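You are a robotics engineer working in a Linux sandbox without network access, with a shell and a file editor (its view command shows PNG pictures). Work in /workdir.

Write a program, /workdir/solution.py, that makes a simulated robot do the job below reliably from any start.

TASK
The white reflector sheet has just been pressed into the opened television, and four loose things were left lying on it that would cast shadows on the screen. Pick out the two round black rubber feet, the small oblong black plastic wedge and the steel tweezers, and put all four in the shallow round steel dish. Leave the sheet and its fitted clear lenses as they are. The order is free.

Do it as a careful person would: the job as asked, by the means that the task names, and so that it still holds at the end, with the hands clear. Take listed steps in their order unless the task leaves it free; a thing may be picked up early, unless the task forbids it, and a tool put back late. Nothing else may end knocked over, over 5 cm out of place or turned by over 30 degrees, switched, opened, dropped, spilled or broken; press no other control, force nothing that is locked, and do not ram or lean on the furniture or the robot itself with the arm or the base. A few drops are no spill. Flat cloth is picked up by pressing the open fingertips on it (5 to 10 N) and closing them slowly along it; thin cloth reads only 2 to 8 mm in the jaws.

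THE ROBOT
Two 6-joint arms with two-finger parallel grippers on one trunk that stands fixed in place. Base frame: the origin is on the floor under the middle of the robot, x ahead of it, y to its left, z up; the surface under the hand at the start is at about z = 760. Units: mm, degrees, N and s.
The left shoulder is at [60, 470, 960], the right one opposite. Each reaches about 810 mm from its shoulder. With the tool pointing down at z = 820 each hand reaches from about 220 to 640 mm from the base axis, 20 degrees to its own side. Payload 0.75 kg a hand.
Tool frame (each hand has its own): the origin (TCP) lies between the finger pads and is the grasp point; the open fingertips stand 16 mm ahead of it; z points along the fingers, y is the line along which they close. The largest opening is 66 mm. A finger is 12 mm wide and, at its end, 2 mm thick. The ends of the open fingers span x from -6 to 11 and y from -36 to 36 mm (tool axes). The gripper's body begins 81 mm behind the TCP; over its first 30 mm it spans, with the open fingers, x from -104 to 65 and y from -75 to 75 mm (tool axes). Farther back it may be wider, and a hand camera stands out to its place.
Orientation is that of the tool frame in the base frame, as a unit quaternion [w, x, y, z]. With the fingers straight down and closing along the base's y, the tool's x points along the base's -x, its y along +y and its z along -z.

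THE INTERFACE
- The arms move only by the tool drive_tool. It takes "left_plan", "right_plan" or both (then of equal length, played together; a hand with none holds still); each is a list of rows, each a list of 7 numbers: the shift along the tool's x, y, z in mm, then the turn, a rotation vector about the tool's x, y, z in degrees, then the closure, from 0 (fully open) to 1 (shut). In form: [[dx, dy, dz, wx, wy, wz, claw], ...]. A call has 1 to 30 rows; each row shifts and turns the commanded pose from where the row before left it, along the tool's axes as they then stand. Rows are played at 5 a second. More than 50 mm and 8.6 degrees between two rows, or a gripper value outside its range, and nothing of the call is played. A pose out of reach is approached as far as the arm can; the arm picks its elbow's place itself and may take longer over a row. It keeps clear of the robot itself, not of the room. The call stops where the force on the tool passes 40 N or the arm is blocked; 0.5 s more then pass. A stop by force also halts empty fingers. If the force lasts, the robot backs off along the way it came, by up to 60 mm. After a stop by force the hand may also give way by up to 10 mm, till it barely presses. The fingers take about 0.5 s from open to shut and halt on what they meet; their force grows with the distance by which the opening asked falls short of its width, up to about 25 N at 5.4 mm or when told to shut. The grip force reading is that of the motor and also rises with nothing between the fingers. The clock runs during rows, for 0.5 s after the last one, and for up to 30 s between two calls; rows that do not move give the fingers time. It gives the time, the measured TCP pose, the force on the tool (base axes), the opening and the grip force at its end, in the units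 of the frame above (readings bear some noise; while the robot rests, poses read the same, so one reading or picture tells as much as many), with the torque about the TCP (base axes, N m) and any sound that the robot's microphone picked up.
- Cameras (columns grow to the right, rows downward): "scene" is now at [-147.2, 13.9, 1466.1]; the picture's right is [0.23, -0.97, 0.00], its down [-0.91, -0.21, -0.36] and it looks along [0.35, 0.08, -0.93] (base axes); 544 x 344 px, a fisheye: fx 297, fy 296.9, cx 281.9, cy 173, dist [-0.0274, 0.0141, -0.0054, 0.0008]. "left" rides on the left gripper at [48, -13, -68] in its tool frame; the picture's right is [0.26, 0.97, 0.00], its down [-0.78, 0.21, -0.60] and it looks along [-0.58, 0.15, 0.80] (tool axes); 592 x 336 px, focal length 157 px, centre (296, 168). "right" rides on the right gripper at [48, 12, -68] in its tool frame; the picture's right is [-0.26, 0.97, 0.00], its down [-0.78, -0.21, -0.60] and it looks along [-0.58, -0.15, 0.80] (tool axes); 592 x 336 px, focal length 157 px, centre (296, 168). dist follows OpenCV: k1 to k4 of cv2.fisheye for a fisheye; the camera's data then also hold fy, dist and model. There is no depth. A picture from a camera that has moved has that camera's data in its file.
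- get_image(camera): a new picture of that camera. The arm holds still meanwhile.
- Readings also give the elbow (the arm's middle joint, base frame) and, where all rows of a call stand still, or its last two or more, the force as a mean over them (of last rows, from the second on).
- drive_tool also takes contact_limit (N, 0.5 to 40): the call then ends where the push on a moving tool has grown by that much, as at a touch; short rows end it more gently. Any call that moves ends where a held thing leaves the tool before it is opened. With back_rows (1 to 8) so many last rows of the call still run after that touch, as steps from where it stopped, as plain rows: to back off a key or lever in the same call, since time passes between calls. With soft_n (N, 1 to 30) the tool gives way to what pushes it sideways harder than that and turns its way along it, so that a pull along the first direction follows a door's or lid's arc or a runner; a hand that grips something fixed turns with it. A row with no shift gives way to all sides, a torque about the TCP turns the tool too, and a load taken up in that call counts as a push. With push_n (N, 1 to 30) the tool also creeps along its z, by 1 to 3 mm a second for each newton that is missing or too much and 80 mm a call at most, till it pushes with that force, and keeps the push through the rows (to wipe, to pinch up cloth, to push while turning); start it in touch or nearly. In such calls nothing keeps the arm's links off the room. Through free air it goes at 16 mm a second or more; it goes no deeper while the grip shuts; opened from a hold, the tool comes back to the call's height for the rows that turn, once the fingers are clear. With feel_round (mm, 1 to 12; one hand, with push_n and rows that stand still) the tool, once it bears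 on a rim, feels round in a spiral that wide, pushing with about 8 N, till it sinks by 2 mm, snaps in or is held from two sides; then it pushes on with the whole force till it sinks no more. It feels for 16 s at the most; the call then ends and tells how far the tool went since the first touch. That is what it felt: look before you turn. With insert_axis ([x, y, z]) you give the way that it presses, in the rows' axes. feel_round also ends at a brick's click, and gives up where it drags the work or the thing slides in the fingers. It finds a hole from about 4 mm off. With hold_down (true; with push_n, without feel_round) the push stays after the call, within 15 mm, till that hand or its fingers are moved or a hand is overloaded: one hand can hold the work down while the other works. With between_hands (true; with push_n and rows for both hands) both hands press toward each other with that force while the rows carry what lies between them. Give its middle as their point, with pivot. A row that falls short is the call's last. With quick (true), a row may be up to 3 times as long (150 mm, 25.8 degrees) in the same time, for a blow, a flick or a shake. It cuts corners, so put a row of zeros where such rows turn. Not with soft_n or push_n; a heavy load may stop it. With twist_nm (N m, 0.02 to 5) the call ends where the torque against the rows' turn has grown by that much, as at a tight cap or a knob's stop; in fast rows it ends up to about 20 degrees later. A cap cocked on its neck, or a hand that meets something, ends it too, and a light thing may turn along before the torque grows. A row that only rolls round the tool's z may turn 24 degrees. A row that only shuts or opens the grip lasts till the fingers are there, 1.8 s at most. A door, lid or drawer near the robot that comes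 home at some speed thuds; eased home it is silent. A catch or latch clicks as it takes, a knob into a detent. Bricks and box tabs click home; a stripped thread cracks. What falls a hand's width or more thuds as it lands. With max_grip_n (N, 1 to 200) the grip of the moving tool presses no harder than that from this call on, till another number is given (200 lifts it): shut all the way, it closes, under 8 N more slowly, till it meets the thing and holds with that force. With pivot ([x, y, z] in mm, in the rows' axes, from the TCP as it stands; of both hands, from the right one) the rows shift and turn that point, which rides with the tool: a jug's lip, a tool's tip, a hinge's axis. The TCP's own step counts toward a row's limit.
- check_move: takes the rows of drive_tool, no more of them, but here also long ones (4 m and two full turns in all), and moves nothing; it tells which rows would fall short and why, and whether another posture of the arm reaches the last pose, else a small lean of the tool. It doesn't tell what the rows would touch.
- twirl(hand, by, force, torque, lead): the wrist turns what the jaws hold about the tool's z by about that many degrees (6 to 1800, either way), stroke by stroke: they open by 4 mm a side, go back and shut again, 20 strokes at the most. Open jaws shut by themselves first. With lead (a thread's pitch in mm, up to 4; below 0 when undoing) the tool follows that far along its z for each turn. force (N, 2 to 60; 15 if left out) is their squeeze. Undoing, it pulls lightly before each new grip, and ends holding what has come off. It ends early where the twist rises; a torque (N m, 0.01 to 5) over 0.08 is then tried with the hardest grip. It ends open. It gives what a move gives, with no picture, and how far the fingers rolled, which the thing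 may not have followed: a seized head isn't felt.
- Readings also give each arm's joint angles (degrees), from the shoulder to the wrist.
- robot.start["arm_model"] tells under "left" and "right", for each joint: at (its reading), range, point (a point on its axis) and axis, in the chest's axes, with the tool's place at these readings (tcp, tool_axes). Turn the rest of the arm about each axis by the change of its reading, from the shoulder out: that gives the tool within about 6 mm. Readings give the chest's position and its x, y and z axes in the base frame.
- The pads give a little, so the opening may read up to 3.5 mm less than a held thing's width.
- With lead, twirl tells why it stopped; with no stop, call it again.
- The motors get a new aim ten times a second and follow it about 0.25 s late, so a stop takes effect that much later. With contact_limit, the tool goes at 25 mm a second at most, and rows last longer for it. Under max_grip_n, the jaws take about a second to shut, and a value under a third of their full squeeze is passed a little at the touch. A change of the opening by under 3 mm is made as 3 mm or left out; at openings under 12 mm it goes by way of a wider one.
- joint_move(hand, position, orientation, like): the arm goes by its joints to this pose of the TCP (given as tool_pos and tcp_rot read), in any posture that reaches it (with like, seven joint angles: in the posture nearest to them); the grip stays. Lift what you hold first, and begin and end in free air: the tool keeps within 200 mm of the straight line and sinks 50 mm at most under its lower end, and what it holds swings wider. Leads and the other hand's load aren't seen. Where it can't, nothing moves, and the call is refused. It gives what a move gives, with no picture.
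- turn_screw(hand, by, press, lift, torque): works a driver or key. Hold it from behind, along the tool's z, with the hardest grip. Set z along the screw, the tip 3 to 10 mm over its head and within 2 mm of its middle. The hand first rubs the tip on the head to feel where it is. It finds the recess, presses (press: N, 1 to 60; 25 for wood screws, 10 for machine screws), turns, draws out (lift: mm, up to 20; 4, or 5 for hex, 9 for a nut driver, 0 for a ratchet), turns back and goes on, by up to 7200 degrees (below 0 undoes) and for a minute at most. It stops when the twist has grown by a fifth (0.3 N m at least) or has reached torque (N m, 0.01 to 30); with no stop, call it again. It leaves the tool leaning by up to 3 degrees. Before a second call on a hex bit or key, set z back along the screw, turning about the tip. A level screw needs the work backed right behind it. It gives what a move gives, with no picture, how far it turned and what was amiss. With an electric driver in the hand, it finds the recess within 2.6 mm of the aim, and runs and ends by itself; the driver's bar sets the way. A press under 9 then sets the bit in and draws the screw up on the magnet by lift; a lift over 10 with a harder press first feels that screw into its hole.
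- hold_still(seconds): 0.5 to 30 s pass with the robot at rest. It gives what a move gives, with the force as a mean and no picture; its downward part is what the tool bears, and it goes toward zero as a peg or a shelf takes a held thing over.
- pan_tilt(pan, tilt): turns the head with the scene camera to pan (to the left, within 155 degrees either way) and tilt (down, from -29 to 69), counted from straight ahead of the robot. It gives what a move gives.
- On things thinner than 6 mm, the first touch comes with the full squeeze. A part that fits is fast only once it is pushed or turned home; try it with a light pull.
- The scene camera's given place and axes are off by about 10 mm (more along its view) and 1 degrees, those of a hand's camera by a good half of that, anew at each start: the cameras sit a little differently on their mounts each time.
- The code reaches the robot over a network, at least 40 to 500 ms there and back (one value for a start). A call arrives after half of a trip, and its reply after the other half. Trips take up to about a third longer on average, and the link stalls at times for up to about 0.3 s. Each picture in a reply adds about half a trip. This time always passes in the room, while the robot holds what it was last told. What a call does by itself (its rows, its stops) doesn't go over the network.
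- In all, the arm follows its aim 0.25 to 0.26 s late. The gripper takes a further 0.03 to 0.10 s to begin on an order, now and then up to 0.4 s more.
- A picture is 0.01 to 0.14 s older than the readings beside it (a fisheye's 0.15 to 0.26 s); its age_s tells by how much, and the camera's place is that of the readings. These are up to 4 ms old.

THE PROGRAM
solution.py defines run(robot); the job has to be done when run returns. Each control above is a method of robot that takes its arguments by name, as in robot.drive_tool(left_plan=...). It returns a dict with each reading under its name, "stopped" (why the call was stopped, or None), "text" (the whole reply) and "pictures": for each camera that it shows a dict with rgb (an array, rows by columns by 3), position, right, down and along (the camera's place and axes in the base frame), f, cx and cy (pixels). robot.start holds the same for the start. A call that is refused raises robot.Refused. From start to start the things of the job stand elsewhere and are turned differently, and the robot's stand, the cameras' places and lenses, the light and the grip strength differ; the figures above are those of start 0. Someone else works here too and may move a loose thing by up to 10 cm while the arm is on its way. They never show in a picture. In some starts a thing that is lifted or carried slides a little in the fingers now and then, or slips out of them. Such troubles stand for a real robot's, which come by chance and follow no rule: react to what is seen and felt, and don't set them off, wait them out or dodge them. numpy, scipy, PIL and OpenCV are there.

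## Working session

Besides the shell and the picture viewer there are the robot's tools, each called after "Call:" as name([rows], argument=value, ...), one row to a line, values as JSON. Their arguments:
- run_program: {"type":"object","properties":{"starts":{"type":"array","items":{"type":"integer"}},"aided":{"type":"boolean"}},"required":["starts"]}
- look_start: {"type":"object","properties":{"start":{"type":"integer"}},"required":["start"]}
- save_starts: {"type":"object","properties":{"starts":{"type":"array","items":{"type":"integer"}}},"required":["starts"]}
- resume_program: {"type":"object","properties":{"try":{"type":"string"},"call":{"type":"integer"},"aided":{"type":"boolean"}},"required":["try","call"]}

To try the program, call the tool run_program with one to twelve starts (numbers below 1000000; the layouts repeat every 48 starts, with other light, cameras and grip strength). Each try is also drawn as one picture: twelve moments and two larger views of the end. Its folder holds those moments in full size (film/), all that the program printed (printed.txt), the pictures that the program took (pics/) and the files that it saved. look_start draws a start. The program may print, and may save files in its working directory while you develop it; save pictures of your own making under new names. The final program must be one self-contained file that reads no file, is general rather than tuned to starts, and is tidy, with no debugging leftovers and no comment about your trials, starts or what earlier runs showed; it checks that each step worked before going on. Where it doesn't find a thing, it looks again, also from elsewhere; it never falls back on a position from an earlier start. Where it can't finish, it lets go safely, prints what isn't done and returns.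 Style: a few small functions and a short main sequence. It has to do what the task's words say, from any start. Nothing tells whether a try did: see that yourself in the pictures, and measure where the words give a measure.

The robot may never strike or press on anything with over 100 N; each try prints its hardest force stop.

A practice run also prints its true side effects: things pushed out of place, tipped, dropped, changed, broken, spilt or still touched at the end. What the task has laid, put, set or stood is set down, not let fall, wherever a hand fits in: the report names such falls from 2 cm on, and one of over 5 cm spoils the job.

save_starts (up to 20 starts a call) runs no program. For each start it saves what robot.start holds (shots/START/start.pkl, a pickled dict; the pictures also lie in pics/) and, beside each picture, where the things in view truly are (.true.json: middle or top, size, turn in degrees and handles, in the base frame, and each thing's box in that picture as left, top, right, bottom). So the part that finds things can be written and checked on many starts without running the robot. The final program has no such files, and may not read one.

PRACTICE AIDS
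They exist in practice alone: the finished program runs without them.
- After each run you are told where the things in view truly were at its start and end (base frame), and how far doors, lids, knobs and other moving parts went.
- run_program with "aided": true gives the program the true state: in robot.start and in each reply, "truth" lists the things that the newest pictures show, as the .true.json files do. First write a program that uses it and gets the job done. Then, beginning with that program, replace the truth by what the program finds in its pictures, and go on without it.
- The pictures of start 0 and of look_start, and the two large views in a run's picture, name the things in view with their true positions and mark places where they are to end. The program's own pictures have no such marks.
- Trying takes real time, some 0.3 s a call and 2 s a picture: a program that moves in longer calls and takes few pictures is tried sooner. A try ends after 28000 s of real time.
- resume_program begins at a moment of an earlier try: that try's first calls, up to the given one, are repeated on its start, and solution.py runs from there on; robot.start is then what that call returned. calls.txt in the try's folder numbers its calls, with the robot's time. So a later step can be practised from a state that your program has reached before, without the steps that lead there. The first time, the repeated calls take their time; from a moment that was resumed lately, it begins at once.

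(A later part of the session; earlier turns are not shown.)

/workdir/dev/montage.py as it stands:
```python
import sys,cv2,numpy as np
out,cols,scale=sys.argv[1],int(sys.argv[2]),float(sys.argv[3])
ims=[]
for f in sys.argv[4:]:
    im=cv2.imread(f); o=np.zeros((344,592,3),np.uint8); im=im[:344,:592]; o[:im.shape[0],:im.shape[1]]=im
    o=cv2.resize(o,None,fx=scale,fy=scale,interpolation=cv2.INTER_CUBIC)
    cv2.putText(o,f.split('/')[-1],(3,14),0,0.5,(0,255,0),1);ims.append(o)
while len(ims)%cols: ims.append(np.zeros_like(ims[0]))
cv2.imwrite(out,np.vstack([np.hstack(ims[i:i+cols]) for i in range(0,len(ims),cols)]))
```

Call:
resume_program(try="runs/007_start14", call=354, aided=true)

```text
start 14: the program ran to its end; ended at 435 s after 14 calls; force stops 1, the hardest at 40 N; side effects: tweezers is still touched; tweezers leg is still touched; picture: runs/008_start14/film.png
truly, at the start (base frame, mm): black plastic wedge middle [491.0, 50.0, 777.0], turned -84.0 degrees; steel screw dish middle [479.0, -139.0, 774.0], turned -96.0 degrees; rubber foot middle [500.0, 140.0, 775.0], turned -89.0 degrees; steel tweezers middle [489.0, 192.0, 773.0], turned -4.0 degrees; sprung leg of the steel tweezers middle [488.0, 192.0, 776.0], turned to 3.4 degrees (shut 0.0, open 4.0); white reflector sheet middle [501.0, 299.0, 782.0], its own corners [[301.0, 648.0, 809.0], [301.0, -48.0, 809.0], [702.0, -48.0, 808.0], [702.0, 648.0, 808.0]], 100% lying open; opened television middle [500.0, 298.0, 788.0], turned -90.0 degrees
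truly, at the end (base frame, mm): black plastic wedge middle [463.0, -165.0, 771.0], turned 42.0 degrees; steel screw dish middle [457.0, -155.0, 774.0], turned -100.0 degrees; steel tweezers middle [494.0, 69.0, 833.0], turned 10.0 degrees; sprung leg of the steel tweezers middle [493.0, 69.0, 836.0], turned to 3.3 degrees (shut 0.0, open 4.0); white reflector sheet middle [501.0, 298.0, 783.0], its own corners [[301.0, 647.0, 809.0], [302.0, -49.0, 809.0], [702.0, -49.0, 809.0], [702.0, 647.0, 808.0]], 100% lying open; opened television middle [501.0, 299.0, 788.0], turned -90.0 degrees; heart pattern blanket middle [685.0, 193.0, 761.0], its own corners [[310.0, 683.0, 761.0], [310.0, -265.0, 761.0], [1060.0, -265.0, 761.0], [1060.0, 532.0, 761.0]], 100% lying open; red probe of the LED tester middle [650.0, -172.0, 766.0], turned -98.0 degrees; black probe of the LED tester middle [680.0, -172.0, 766.0], turned -98.0 degrees
truly, parts that move: sprung leg of the steel tweezers turns from 0 (shut) to 4 (open) degrees: 3.4 at the start, 2.4 to 3.6 on the way, 3.3 at the end; top drawer of the chest slides from 0 (shut) to 380 (open) mm: 0 at the start, 0 to 0 on the way, 0 at the end
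start [481.8, 61.9, 792.6] [2.0, -1.5, 5.1] [0.19, 0.09, -0.05] 32.2 0.5 None [('steel tw', [498.0, 63.0, 772.0]), ('white re', [501.0, 298.0, 782.0])]
[[-1.  -0.1  0.1]
 [-0.1  1.  -0.1]
 [-0.1 -0.1 -1. ]]
close [482.2, 62.7, 792.9] [-9.5, 11.7, 4.7] [-0.14, -0.25, -0.03] 8.8 33.1 None [('steel tw', [498.0, 65.0, 773.0]), ('white re', [502.0, 297.0, 783.0])]
up [479.3, 64.9, 793.6] [0.3, -0.3, -2.2] [-0.15, -0.37, -0.01] 8.8 33.3 None [('steel tw', [496.0, 68.0, 773.0]), ('white re', [501.0, 298.0, 783.0])]
[('steel tw', [496.0, 68.0, 773.0]), ('white re', [501.0, 298.0, 783.0])]
up [476.0, 67.4, 796.6] [0.4, -0.5, -8.0] [-0.16, -0.3, -0.03] 8.8 33.3 None [('steel tw', [492.0, 71.0, 776.0]), ('white re', [501.0, 298.0, 783.0])]
[('steel tw', [492.0, 71.0, 776.0]), ('white re', [501.0, 298.0, 783.0])]
up [475.4, 67.8, 808.5] [0.9, -0.4, -7.9] [-0.2, -0.34, -0.04] 8.8 32.4 None [('steel tw', [492.0, 71.0, 788.0]), ('white re', [501.0, 298.0, 783.0])]
[('steel tw', [491.0, 71.0, 788.0]), ('white re', [501.0, 298.0, 783.0])]
up [476.1, 66.6, 822.6] [0.4, -0.2, -7.8] [-0.19, -0.26, -0.05] 8.8 33.0 None [('steel tw', [492.0, 70.0, 802.0]), ('white re', [501.0, 298.0, 783.0])]
[('steel tw', [492.0, 70.0, 803.0]), ('white re', [501.0, 298.0, 783.0])]
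up [477.5, 65.4, 838.8] [1.0, -0.1, -7.7] [-0.15, -0.28, -0.04] 8.8 33.1 None [('steel tw', [493.0, 69.0, 818.0]), ('white re', [501.0, 298.0, 783.0])]
[('steel tw', [493.0, 69.0, 819.0]), ('white re', [501.0, 298.0, 783.0])]
up [477.8, 65.5, 853.1] [0.0, -0.3, -8.3] [-0.13, -0.33, -0.04] 8.8 32.9 None [('steel tw', [494.0, 69.0, 833.0]), ('white re', [501.0, 298.0, 783.0])]
[('steel tw', [494.0, 69.0, 833.0]), ('white re', [501.0, 298.0, 783.0])]
```

Call:
resume_program(try="runs/007_start14", call=387, aided=true)

```text
start 14: the program ran to its end; ended at 472 s after 14 calls; force stops 0; side effects: reflector sheet was pushed out of place; tweezers is still touched; tweezers leg is still touched; picture: runs/009_start14/film.png
truly, at the start (base frame, mm): black plastic wedge middle [491.0, 50.0, 777.0], turned -84.0 degrees; steel screw dish middle [479.0, -139.0, 774.0], turned -96.0 degrees; rubber foot middle [500.0, 140.0, 775.0], turned -89.0 degrees; steel tweezers middle [489.0, 192.0, 773.0], turned -4.0 degrees; sprung leg of the steel tweezers middle [488.0, 192.0, 776.0], turned to 3.4 degrees (shut 0.0, open 4.0); white reflector sheet middle [501.0, 299.0, 782.0], its own corners [[301.0, 648.0, 809.0], [301.0, -48.0, 809.0], [702.0, -48.0, 808.0], [702.0, 648.0, 808.0]], 100% lying open; opened television middle [500.0, 298.0, 788.0], turned -90.0 degrees
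truly, at the end (base frame, mm): black plastic wedge middle [463.0, -165.0, 771.0], turned 42.0 degrees; steel screw dish middle [457.0, -155.0, 774.0], turned -100.0 degrees; steel tweezers middle [479.0, 126.0, 838.0], turned 33.0 degrees; sprung leg of the steel tweezers middle [479.0, 126.0, 841.0], turned to 3.1 degrees (shut 0.0, open 4.0); white reflector sheet middle [503.0, 300.0, 817.0], its own corners [[300.0, 645.0, 810.0], [304.0, -51.0, 817.0], [702.0, -34.0, 920.0], [702.0, 650.0, 809.0]], 100% lying open; opened television middle [501.0, 299.0, 788.0], turned -90.0 degrees; heart pattern blanket middle [685.0, 193.0, 761.0], its own corners [[310.0, 683.0, 761.0], [310.0, -265.0, 761.0], [1060.0, -265.0, 761.0], [1060.0, 532.0, 761.0]], 100% lying open; red probe of the LED tester middle [650.0, -172.0, 766.0], turned -98.0 degrees; black probe of the LED tester middle [680.0, -172.0, 766.0], turned -98.0 degrees; black stand foot of the television middle [764.0, 429.0, 768.0], turned -164.0 degrees
truly, parts that move: sprung leg of the steel tweezers turns from 0 (shut) to 4 (open) degrees: 3.4 at the start, 3.1 to 3.6 on the way, 3.1 at the end
start [461.4, 111.1, 790.6] [-0.3, -0.6, 4.2] [-0.14, -0.11, -0.06] 31.8 0.3 None [('steel tw', [483.0, 117.0, 773.0]), ('white re', [501.0, 300.0, 782.0])]
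[[-0.8 -0.5  0.2]
 [-0.5  0.9  0. ]
 [-0.2 -0.1 -1. ]]
close [460.6, 111.7, 790.5] [-0.5, 1.7, 4.5] [0.27, 0.17, 0.04] 8.8 33.1 None [('steel tw', [483.0, 120.0, 774.0]), ('white re', [501.0, 299.0, 782.0])]
up [457.8, 114.8, 790.7] [-3.8, 2.6, -4.7] [-0.21, -0.33, -0.13] 8.8 33.3 None [('steel tw', [480.0, 124.0, 774.0]), ('white re', [501.0, 301.0, 782.0])]
[('steel tw', [480.0, 124.0, 774.0]), ('white re', [501.0, 301.0, 782.0])]
up [456.5, 115.5, 797.5] [0.7, -1.9, -8.9] [-0.27, -0.36, -0.23] 8.8 32.9 None [('steel tw', [479.0, 125.0, 780.0]), ('white re', [500.0, 301.0, 784.0])]
[('steel tw', [479.0, 125.0, 780.0]), ('white re', [500.0, 301.0, 784.0])]
up [456.1, 116.0, 810.6] [0.2, -0.1, -9.0] [-0.25, -0.29, -0.09] 8.8 32.4 None [('steel tw', [478.0, 126.0, 794.0]), ('white re', [501.0, 301.0, 789.0])]
[('steel tw', [478.0, 126.0, 794.0]), ('white re', [501.0, 301.0, 790.0])]
up [456.3, 115.9, 824.7] [0.2, 1.1, -9.0] [-0.23, -0.26, -0.05] 8.8 32.6 None [('steel tw', [478.0, 126.0, 808.0]), ('white re', [501.0, 300.0, 797.0])]
[('steel tw', [478.0, 126.0, 808.0]), ('white re', [501.0, 300.0, 797.0])]
up [457.1, 115.8, 839.7] [0.2, 0.1, -9.0] [-0.2, -0.26, -0.04] 8.8 33.2 None [('steel tw', [479.0, 126.0, 823.0]), ('white re', [502.0, 300.0, 808.0])]
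[('steel tw', [479.0, 126.0, 823.0]), ('white re', [502.0, 299.0, 807.0])]
up [457.4, 115.7, 854.7] [-0.6, -0.8, -8.8] [-0.19, -0.24, -0.04] 8.8 32.8 None [('steel tw', [479.0, 126.0, 838.0]), ('white re', [503.0, 300.0, 818.0])]
[('steel tw', [479.0, 126.0, 838.0]), ('white re', [503.0, 300.0, 817.0])]
```

```bash
cd /workdir; sed -n '376,406p' runs/007_start14/calls.txt | tr '\n' ';'; echo; awk 'NR>1{d=$2-p; if($4=="drive_tool" && d>3.3) print $0, d} {p=$2}' runs/007_start14/calls.txt | tr '\n' ';'
```

```text
376 453.0 s drive_tool;377 453.1 s get_image;378 454.5 s drive_tool;379 455.4 s drive_tool;380 456.2 s drive_tool;381 457.0 s drive_tool;382 457.1 s get_image;383 458.1 s drive_tool;384 459.9 s drive_tool;385 461.7 s drive_tool;386 463.5 s drive_tool;387 464.3 s drive_tool;388 464.5 s get_image;389 466.4 s drive_tool;390 468.0 s drive_tool;391 469.2 s drive_tool;392 470.4 s drive_tool;393 471.2 s drive_tool;394 472.1 s drive_tool;395 472.9 s drive_tool;396 473.7 s drive_tool;397 474.5 s drive_tool;398 476.4 s drive_tool;399 478.2 s drive_tool;400 479.0 s drive_tool;401 480.6 s drive_tool;402 482.3 s drive_tool;403 483.5 s drive_tool;404 483.6 s get_image;405 486.5 s drive_tool;406 486.6 s get_image;
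15 18.8 s drive_tool 3.6;45 50.9 s drive_tool 4;75 89.7 s drive_tool 6.3;269 315.8 s drive_tool 3.3;407 490.1 s drive_tool 3.5;411 496.8 s drive_tool 3.4;415 503.6 s drive_tool 3.4;
```

```bash
cd /workdir; cat > solution.py <<'E'
import numpy as np
from scipy.spatial.transform import Rotation as Rot
np.set_printoptions(precision=1,suppress=True,linewidth=200)
def run(robot):
    h='left'
    def show(tag,r):
        print(tag,r[h+'_tool_pos'],r[h+'_force'],r[h+'_finger_gap'],r[h+'_finger_force'],r['stopped'],r['left_joint angles']);return r
    def pic():
        r=robot.get_image(camera=h);print([ (t['name'][:8],t['centre']) for t in r.get('truth',[]) if 'reflector' in t['name'] or t['name']=='steel tweezers'])
    r=robot.start;show('start',r)
    q=r[h+'_tcp_rot'];R=Rot.from_quat([*q[1:],q[0]]).as_matrix();p=np.array(r[h+'_tool_pos']);d=p-[60,470,960]
    u=np.array([d[1],-d[0],0])/np.hypot(*d[:2])
    def swing(deg,c):
        w=u*deg;return show('swing',robot.drive_tool(left_plan=[[*map(float,R.T@np.cross(np.radians(w),d)),*map(float,R.T@w),c]]))
    c=1-32/66
    swing(1,c)
    for k in range(20):
        r=swing(.2,c)
        if r[h+'_tool_pos'][2]>p[2]+.9: break
    pic()
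    show('close',robot.drive_tool(left_plan=[[0]*6+[1]]*4));pic()
    swing(1,1);pic()
    for k in range(2):
        show('up',robot.drive_tool(left_plan=[[*map(float,R.T@[0,0,25]),0,0,0,1]]));pic()
E
```

```text
(no output)
```

Call:
resume_program(try="runs/007_start14", call=387, aided=true)

```text
start 14: the program ran to its end; ended at 474 s after 14 calls; force stops 0; side effects: reflector sheet was pushed out of place; tweezers is still touched; tweezers leg is still touched; picture: runs/010_start14/film.png
truly, at the start (base frame, mm): black plastic wedge middle [491.0, 50.0, 777.0], turned -84.0 degrees; steel screw dish middle [479.0, -139.0, 774.0], turned -96.0 degrees; rubber foot middle [500.0, 140.0, 775.0], turned -89.0 degrees; steel tweezers middle [489.0, 192.0, 773.0], turned -4.0 degrees; sprung leg of the steel tweezers middle [488.0, 192.0, 776.0], turned to 3.4 degrees (shut 0.0, open 4.0); white reflector sheet middle [501.0, 299.0, 782.0], its own corners [[301.0, 648.0, 809.0], [301.0, -48.0, 809.0], [702.0, -48.0, 808.0], [702.0, 648.0, 808.0]], 100% lying open; opened television middle [500.0, 298.0, 788.0], turned -90.0 degrees
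truly, at the end (base frame, mm): black plastic wedge middle [463.0, -165.0, 771.0], turned 42.0 degrees; steel screw dish middle [457.0, -155.0, 774.0], turned -100.0 degrees; steel tweezers middle [483.0, 120.0, 824.0], turned 33.0 degrees; sprung leg of the steel tweezers middle [483.0, 120.0, 828.0], turned to 3.6 degrees (shut 0.0, open 4.0); white reflector sheet middle [505.0, 299.0, 808.0], its own corners [[300.0, 644.0, 811.0], [305.0, -51.0, 820.0], [712.0, -38.0, 880.0], [700.0, 651.0, 809.0]], 100% lying open; opened television middle [501.0, 299.0, 788.0], turned -90.0 degrees; heart pattern blanket middle [685.0, 193.0, 761.0], its own corners [[310.0, 683.0, 761.0], [310.0, -265.0, 761.0], [1060.0, -265.0, 761.0], [1060.0, 532.0, 761.0]], 100% lying open; red probe of the LED tester middle [650.0, -172.0, 766.0], turned -98.0 degrees; black probe of the LED tester middle [680.0, -172.0, 766.0], turned -98.0 degrees; black stand foot of the television middle [764.0, 429.0, 768.0], turned -164.0 degrees
truly, parts that move: sprung leg of the steel tweezers turns from 0 (shut) to 4 (open) degrees: 3.4 at the start, 3.4 to 3.6 on the way, 3.6 at the end
start [461.4, 111.1, 790.6] [-0.3, -0.6, 4.2] 31.8 0.3 None [45.3, 44.9, 0.0, 73.9, -11.6, 55.8, 81.6]
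swing [461.1, 111.6, 790.9] [-0.4, -1.8, 0.1] 31.4 0.1 None [45.3, 44.8, 0.0, 73.8, -11.6, 56.1, 81.6]
swing [461.1, 111.5, 791.1] [-1.0, 0.3, -2.0] 31.5 0.1 None [45.4, 44.8, 0.0, 73.8, -11.7, 56.1, 81.7]
swing [460.8, 112.0, 791.3] [-6.1, 5.5, -2.8] 31.6 0.2 None [45.4, 44.8, 0.0, 73.8, -11.7, 56.3, 81.7]
swing [461.2, 111.6, 791.5] [-2.0, 1.4, -4.0] 31.6 0.1 None [45.4, 44.8, 0.0, 73.8, -11.7, 56.2, 81.8]
swing [460.9, 111.5, 792.2] [-5.3, 5.2, -3.9] 31.6 0.0 None [45.4, 44.8, 0.0, 73.7, -11.7, 56.5, 81.8]
[('steel tw', [483.0, 118.0, 774.0]), ('white re', [501.0, 300.0, 782.0])]
close [461.3, 111.3, 792.6] [1.3, 0.4, -0.1] 8.5 33.3 None [45.4, 44.8, 0.0, 73.6, -11.7, 56.5, 81.8]
[('steel tw', [482.0, 119.0, 774.0]), ('white re', [501.0, 300.0, 782.0])]
swing [461.6, 111.2, 793.5] [5.9, -6.3, -4.5] 8.5 32.7 None [45.4, 44.7, 0.0, 73.6, -11.7, 56.6, 81.8]
[('steel tw', [483.0, 119.0, 775.0]), ('white re', [501.0, 300.0, 783.0])]
up [462.2, 111.5, 816.3] [-0.1, -0.4, -8.9] 8.5 33.3 None [45.3, 42.6, 0.0, 72.7, -11.4, 59.6, 81.1]
[('steel tw', [483.0, 120.0, 798.0]), ('white re', [502.0, 299.0, 791.0])]
up [461.9, 112.2, 841.2] [1.1, -0.8, -8.6] 8.5 32.8 None [45.3, 40.4, 0.0, 71.7, -11.1, 62.7, 80.5]
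[('steel tw', [483.0, 120.0, 824.0]), ('white re', [505.0, 299.0, 808.0])]
```

```bash
cd /workdir; ls runs/010_start14/pics runs/010_start14/film | tr '\n' ' '; python3 dev/montage.py dev/m.png 3 1 $(ls runs/010_start14/pics/*_left.png | tail -5); python3 - <<'E'
import cv2
im=cv2.imread('/workdir/runs/010_start14/film.png');print(im.shape)
E
```

```text
runs/010_start14/film: 00_464s.png 01_464s.png 02_464s.png 03_464s.png 04_464s.png 05_464s.png 06_474s.png 07_474s.png 08_474s.png 09_474s.png 10_474s.png 11_474s.png  runs/010_start14/pics: 441_left.json 441_left.png 443_left.json 443_left.png 445_left.json 445_left.png 447_left.json 447_left.png 449_left.json 449_left.png (1000, 1280, 3)
```

View /workdir/dev/m.png

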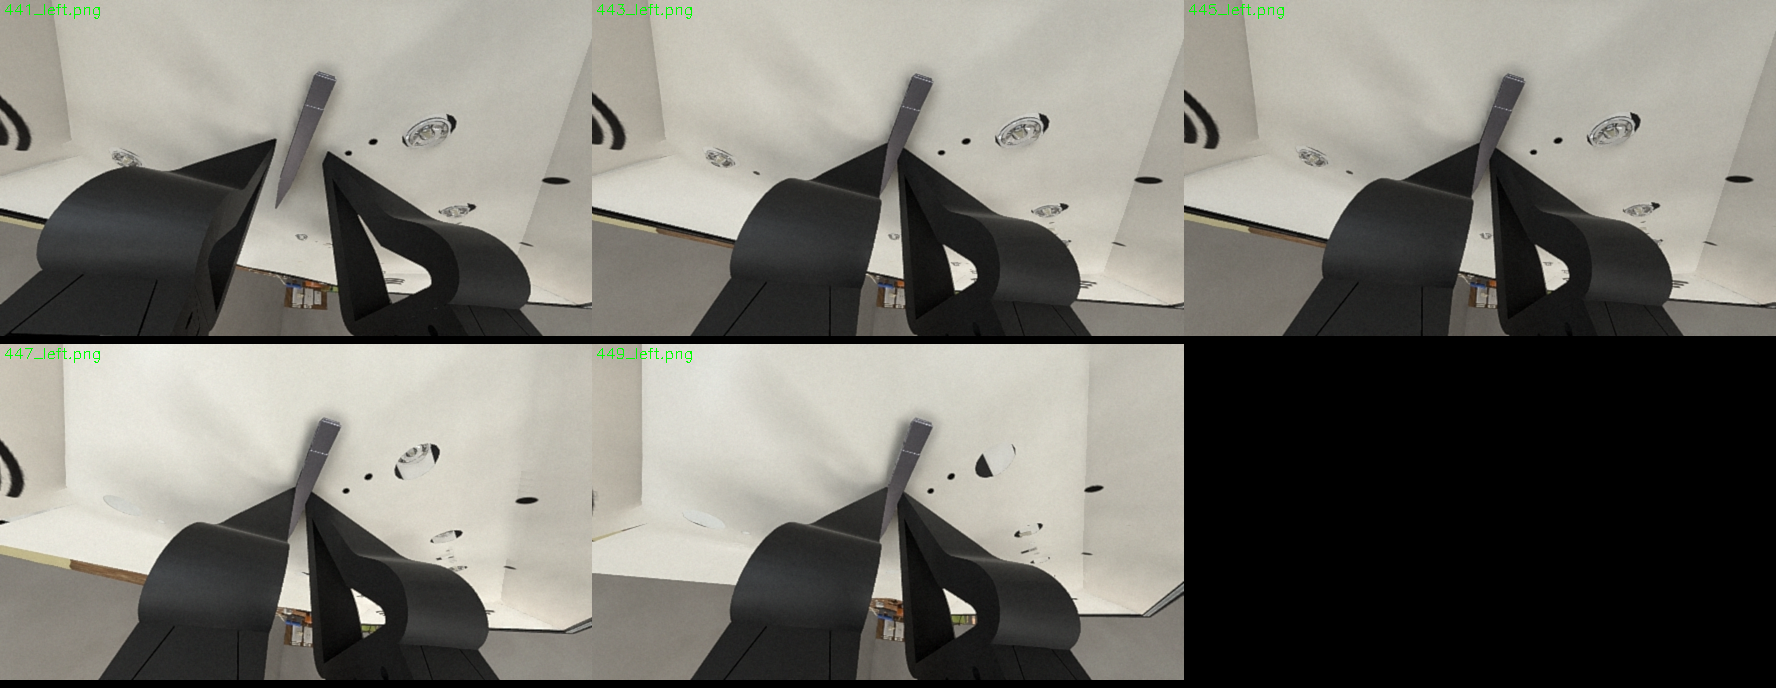

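View /workdir/runs/010_start14/film.png

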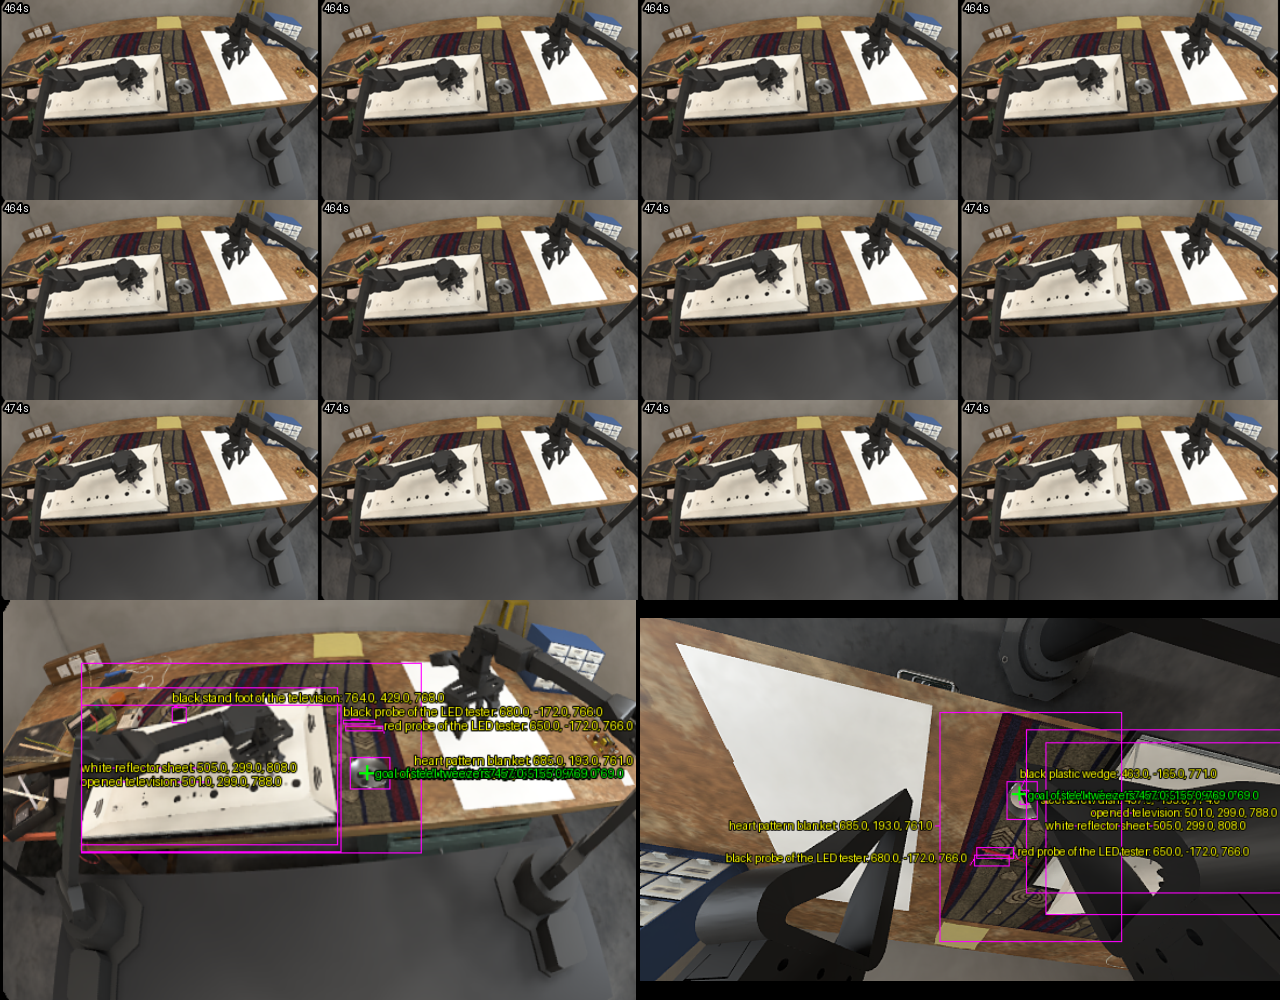

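```bash
cd /workdir; ls; ls dev runs; cat dev/p1.py
```

```text
dev
pics
runs
shots
solution.py
start0
dev:
V.pkl
V2.pkl
ba.py
ba2.py
build.sh
cams.py
common.py
explore_base.py
full.py
j.py
kin.py
layouts.py
lg.py
m.png
m1.png
montage.py
mp.py
p1.py
p2.py
right_0.png
right_1.png
scene_0.png
scene_1.png
shim.py
t.py
t_cal.py
t_scene.py
t_sight.py
v_sight.py
z.png

runs:
003_start0
004_start0
004_start1
004_start14
004_start7
005_start0
005_start1
005_start14
006_start0
007_start0
007_start1
007_start14
007_start2
007_start3
007_start4
008_start14
009_start14
010_start14
"""Clear the four loose things off the television's reflector sheet into the steel dish.

The head camera finds the things and the dish; each hand then homes in with its own camera
and feels for the surface. What lies too far from the right hand, which alone reaches the
dish, is first moved over on the sheet by the left hand. Units: mm, degrees, N.
"""
from collections import namedtuple
from itertools import combinations, product

import cv2
import numpy as np
from scipy import ndimage
from scipy.optimize import least_squares
from scipy.spatial.transform import Rotation

TABLE_Z = 761                       # nominal heights; each hand measures its own
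SHEET_Z = TABLE_Z + 11              # flat middle of the sheet
SHEET_RIM = 37                      # height of its edge over its middle
DISH_FLOOR, DISH_RIM = (38.5, 3), (51, 24)  # radius and height over the table
HALF_HEIGHT = 3.5                   # of the things
GRIP = np.array([1, 0, 12.5])       # where a thing's middle sits in the fingers (tool axes)
FINGERTIPS = np.array([[6, -33.5, 16], [6, 33.5, 16]])  # their corners toward the camera, when open
FULL_OPENING = 66
SHOULDERS = {"left": (60, 470, 960), "right": (60, -470, 960)}
PARKS = {"left": (300, 380, 990), "right": (330, -330, 990)}
WRIST, REACH = 212, 570             # grip to wrist, and wrist to shoulder at the most
EASY_LEAN, MOST_LEAN = 22, 34
TRAIL = 7                           # a sinking hand stays so far over its command
CARRY = 75                          # height over the sheet that clears the television's rim

Thing = namedtuple("Thing", "kind xy heading")
Grasp = namedtuple("Grasp", "xy heading lean")
Kind = namedtuple("Kind", "length width held_behind places")
# A thing is held so far behind its middle; its places in the dish are ahead and to the left.
KINDS = {"wedge": Kind(34, 10, 0, [(0, -21)]),
         "foot": Kind(20, 20, 0, [(19, 6), (-9, 16)]),
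         "tweezers": Kind(125, 10, 15, [(15, -4)])}


# ---------------------------------------------------------------- geometry

def unit(heading):
    return np.stack([np.cos(np.radians(heading)), np.sin(np.radians(heading))], -1)


def heading_of(vector):
    return np.degrees(np.arctan2(vector[1], vector[0]))


def wrapped(degrees, period=360):
    return (degrees + period / 2) % period - period / 2


def distance(a, b):
    return np.linalg.norm(np.subtract(a, b), axis=-1)


def turned(degrees):
    return Rotation.from_rotvec(degrees, degrees=True).as_matrix()


def tool_axes(heading, lean):
    """Fingers down, closing across `heading`, their tips leaning toward it by `lean`."""
    return turned([0, 0, heading]) @ turned([0, -lean, 0]) @ np.diag([-1.0, 1, -1])


class View:
    """A picture together with the place and axes of its camera."""

    def __init__(self, picture, position=None, axes=None):
        self.picture = picture
        self.position = picture["position"] if position is None else position
        self.axes = np.c_[picture["right"], picture["down"], picture["along"]] if axes is None else axes
        self.focus = np.array([picture["f"], picture.get("fy", picture["f"])])
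        self.middle = np.array([picture["cx"], picture["cy"]])

    def pixels(self, points):
        local = (points - self.position) @ self.axes
        flat = local[..., :2] / np.maximum(local[..., 2:], 1e-3)
        if self.picture.get("model") == "fisheye":
            radius = np.linalg.norm(flat, axis=-1, keepdims=True) + 1e-9
            angle = np.arctan(radius)
            flat *= angle / radius * np.polyval([*self.picture["dist"][::-1], 1], angle ** 2)
        return flat * self.focus + self.middle

    def on_plane(self, pixels, z):
        """Where the rays of a hand camera's pixels meet the level z."""
        rays = np.c_[(pixels - self.middle) / self.focus, np.ones(len(pixels))] @ self.axes.T
        return self.position[:2] + rays[:, :2] * (z - self.position[2]) / rays[:, 2:]

    def from_above(self, centre, half, z, step=1):
        """The picture laid onto the level z (rows along x), and the xy of each of its pixels."""
        x, y = (np.arange(c - h, c + h + 0.5, step) for c, h in zip(centre, np.broadcast_to(half, 2)))
        grid = np.stack(np.meshgrid(x, y, [z], indexing="ij"), -1)[:, :, 0]
        source = (self.pixels(grid) - 0.5).astype(np.float32)
        image = cv2.remap(self.picture["rgb"], source, None, cv2.INTER_LINEAR)
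        return image.astype(np.float32), grid[..., :2]


# ---------------------------------------------------------------- seeing

def disc(diameter):
    return cv2.getStructuringElement(cv2.MORPH_ELLIPSE, (diameter, diameter))


def contrast_to_sheet(image):
    """0 on the white sheet, more on what is darker or (as steel is) bluer; 1 off it and on the fingers."""
    logs = np.log(cv2.GaussianBlur(image, (0, 0), 0.8) + 4)
    warm = logs[..., :2].mean(-1)
    shade = warm - 1.5 * np.clip(logs[..., 2] - warm, -0.2, 0.2)
    dark = warm < np.percentile(warm, 90) - 0.85
    hidden = ndimage.binary_propagation(cv2.erode(np.uint8(dark), disc(31)), mask=dark, border_value=1)
    contrast = 1 - np.exp(-cv2.morphologyEx(shade, cv2.MORPH_BLACKHAT, disc(37)))
    return np.where(ndimage.binary_dilation(hidden, iterations=2), 1, contrast)


def classify(points, peak):
    """The thing that a blob of points is, by its size and darkness, or None."""
    centre = points.mean(0)
    variances, directions = np.linalg.eigh(np.cov(points.T))
    (across, along), axis = np.sqrt(np.abs(variances)), directions[:, 1]
    if 25 < along < 42 and 1.5 < across < 6.5:
        reach = (points - centre) @ axis
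        return Thing("tweezers", centre + axis * (reach.max() + reach.min()) / 2, heading_of(axis))
    if peak > 0.6 and 4 < across and along < min(8.5, 1.6 * across):
        return Thing("foot", centre, None)
    if peak > 0.55 and 2.2 < across < 6 and 7.5 < along < 13:
        return Thing("wedge", centre, heading_of(axis))


def pieces(mask):
    """The connected parts of a mask, each as the rows and columns of its pixels."""
    labels, _ = ndimage.label(mask)
    return list(ndimage.value_indices(labels, ignore_value=0).values())


def blobs(contrast, grid):
    """The things that stand out in a contrast map; each is cut out at half its own contrast."""
    cores = np.zeros(contrast.shape, bool)
    for part in pieces((contrast > 0.2) & (contrast < 1)):
        cores[part] = contrast[part] > np.clip(0.5 * np.percentile(contrast[part], 90), 0.2, 0.4)
    found = [classify(grid[part], np.percentile(contrast[part], 70)) for part in pieces(cores) if len(part[0]) > 100]
    return [thing for thing in found if thing]


def things_on_sheet(view, centre, half, z):
    image, grid = view.from_above(centre, half, z + HALF_HEIGHT)
    return blobs(contrast_to_sheet(image), grid)


def circle_votes(image, radius):
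    """For each pixel, how much of a circle of that radius round it lies on edges (0 to 1)."""
    logs = np.log(cv2.GaussianBlur(image, (0, 0), 1) + 15)
    slope = np.gradient(logs, axis=0) + 1j * np.gradient(logs, axis=1)
    edges = (slope ** 2).sum(-1)
    edges /= np.abs(edges) + 0.03 ** 2
    rows, columns = np.mgrid[-int(radius) - 3:int(radius) + 4, -int(radius) - 3:int(radius) + 4]
    ring = np.exp(-(np.hypot(rows, columns) - radius) ** 2 / 2)
    ring = ring / ring.sum() * np.exp(2j * np.arctan2(columns, rows))
    return cv2.filter2D(edges.real, -1, ring.real) + cv2.filter2D(edges.imag, -1, ring.imag)


def find_dish(view, centre, half, table_levels, step=1):
    """The dish's middle and the table's height under it, by the circles of its floor and rim."""
    best = (0, None, None)
    for z in table_levels:
        votes = 0
        for radius, height in (DISH_FLOOR, DISH_RIM):
            image, grid = view.from_above(centre, half, z + height, step)
            votes = votes + circle_votes(image, radius / step) / 2
        peak = np.unravel_index(votes.argmax(), votes.shape)
        best = max(best, (votes[peak], grid[peak], z), key=lambda entry: entry[0])
    return best


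def fingertip_corners(pictures):
    """The top corners of the two open fingers: the two large shapes that stay dark in all pictures."""
    left, top, zoom = 170, 90, 4
    grey = np.max([p["rgb"][top:top + 115, left:left + 250].mean(-1) for p in pictures], axis=0)
    grey = cv2.resize(grey, None, fx=zoom, fy=zoom, interpolation=cv2.INTER_CUBIC)
    shapes = [np.transpose(part[::-1]) for part in pieces(grey < np.percentile(grey, [5, 70]).mean())]
    fingers = sorted(sorted(shapes, key=len)[-2:], key=lambda finger: finger[:, 0].mean())
    tips = [finger[np.argmax(finger @ [inward, -1])] for finger, inward in zip(fingers, (0.4, -0.4))]
    return (np.array(tips) + 0.5) / zoom + [left, top]


def printed_dots(picture):
    """The pixels of the small dark dots that stand alone on the sheet."""
    grey = picture["rgb"].mean(-1).astype(np.float32)
    paper = cv2.morphologyEx(cv2.GaussianBlur(grey, (0, 0), 0.7), cv2.MORPH_CLOSE, np.ones((13, 13)))
    dark = np.where(paper > 0.55 * np.percentile(grey, 90), 1 - grey / np.maximum(paper, 1), 1)
    labels, _ = ndimage.label(ndimage.binary_dilation(dark > 0.17, iterations=2))
    weight = np.clip(dark - 0.05, 0, 1)
    small = [k for k, box in enumerate(ndimage.find_objects(labels), 1)
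             if max(labels[box].shape) < 15 and dark[box].max() > 0.25]
    return np.reshape(ndimage.center_of_mass(weight, labels, small), (-1, 2))[:, ::-1] + 0.5


def fit_tilt(views, pivots):
    """How the hand truly stands turned from its readings, and the sheet's height.

    Both are chosen so that the dots seen from several places fall onto the same spots.
    Returns them with the number of dot pairs that agree.
    """
    dots = [printed_dots(view.picture) for view in views]

    def spots(x):
        result = []
        for view, pivot, pixels, play in zip(views, pivots, dots, x[4:].reshape(-1, 6)):
            turn = turned(x[:3] + 0.3 * play[:3])
            moved = View(view.picture, pivot + turn @ (view.position - pivot) + 0.7 * play[3:], turn @ view.axes)
            result.append(moved.on_plane(pixels, SHEET_Z + x[3]))
        return result

    def pairs(x, within):
        xy = spots(x)
        return [(a, i, b, j) for a, b in combinations(range(len(views)), 2)
                for i, j in np.argwhere(distance(xy[a][:, None], xy[b]) < within)]

    def misfit(x, matched):
        xy = spots(x)
        gaps = [(xy[a][i] - xy[b][j]) * 400 / (120 + distance(xy[a][i], pivots[a][:2])) for a, i, b, j in matched]
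        return np.r_[np.ravel(gaps), x[:3] / [6, 6, 3], x[3] / 8, x[4:]]

    guesses = [np.r_[a, b, 0, z, np.zeros(6 * len(views))]
               for a, b, z in product(range(-10, 11, 2), range(-10, 11, 2), (-8, 0, 8))]
    x = max(guesses, key=lambda guess: len(pairs(guess, 3.5)))
    for within in (5, 3, 1.5):
        x = least_squares(misfit, x, loss="soft_l1", args=(pairs(x, within),)).x
    return x[:3], SHEET_Z + x[3], len(pairs(x, 1))
```

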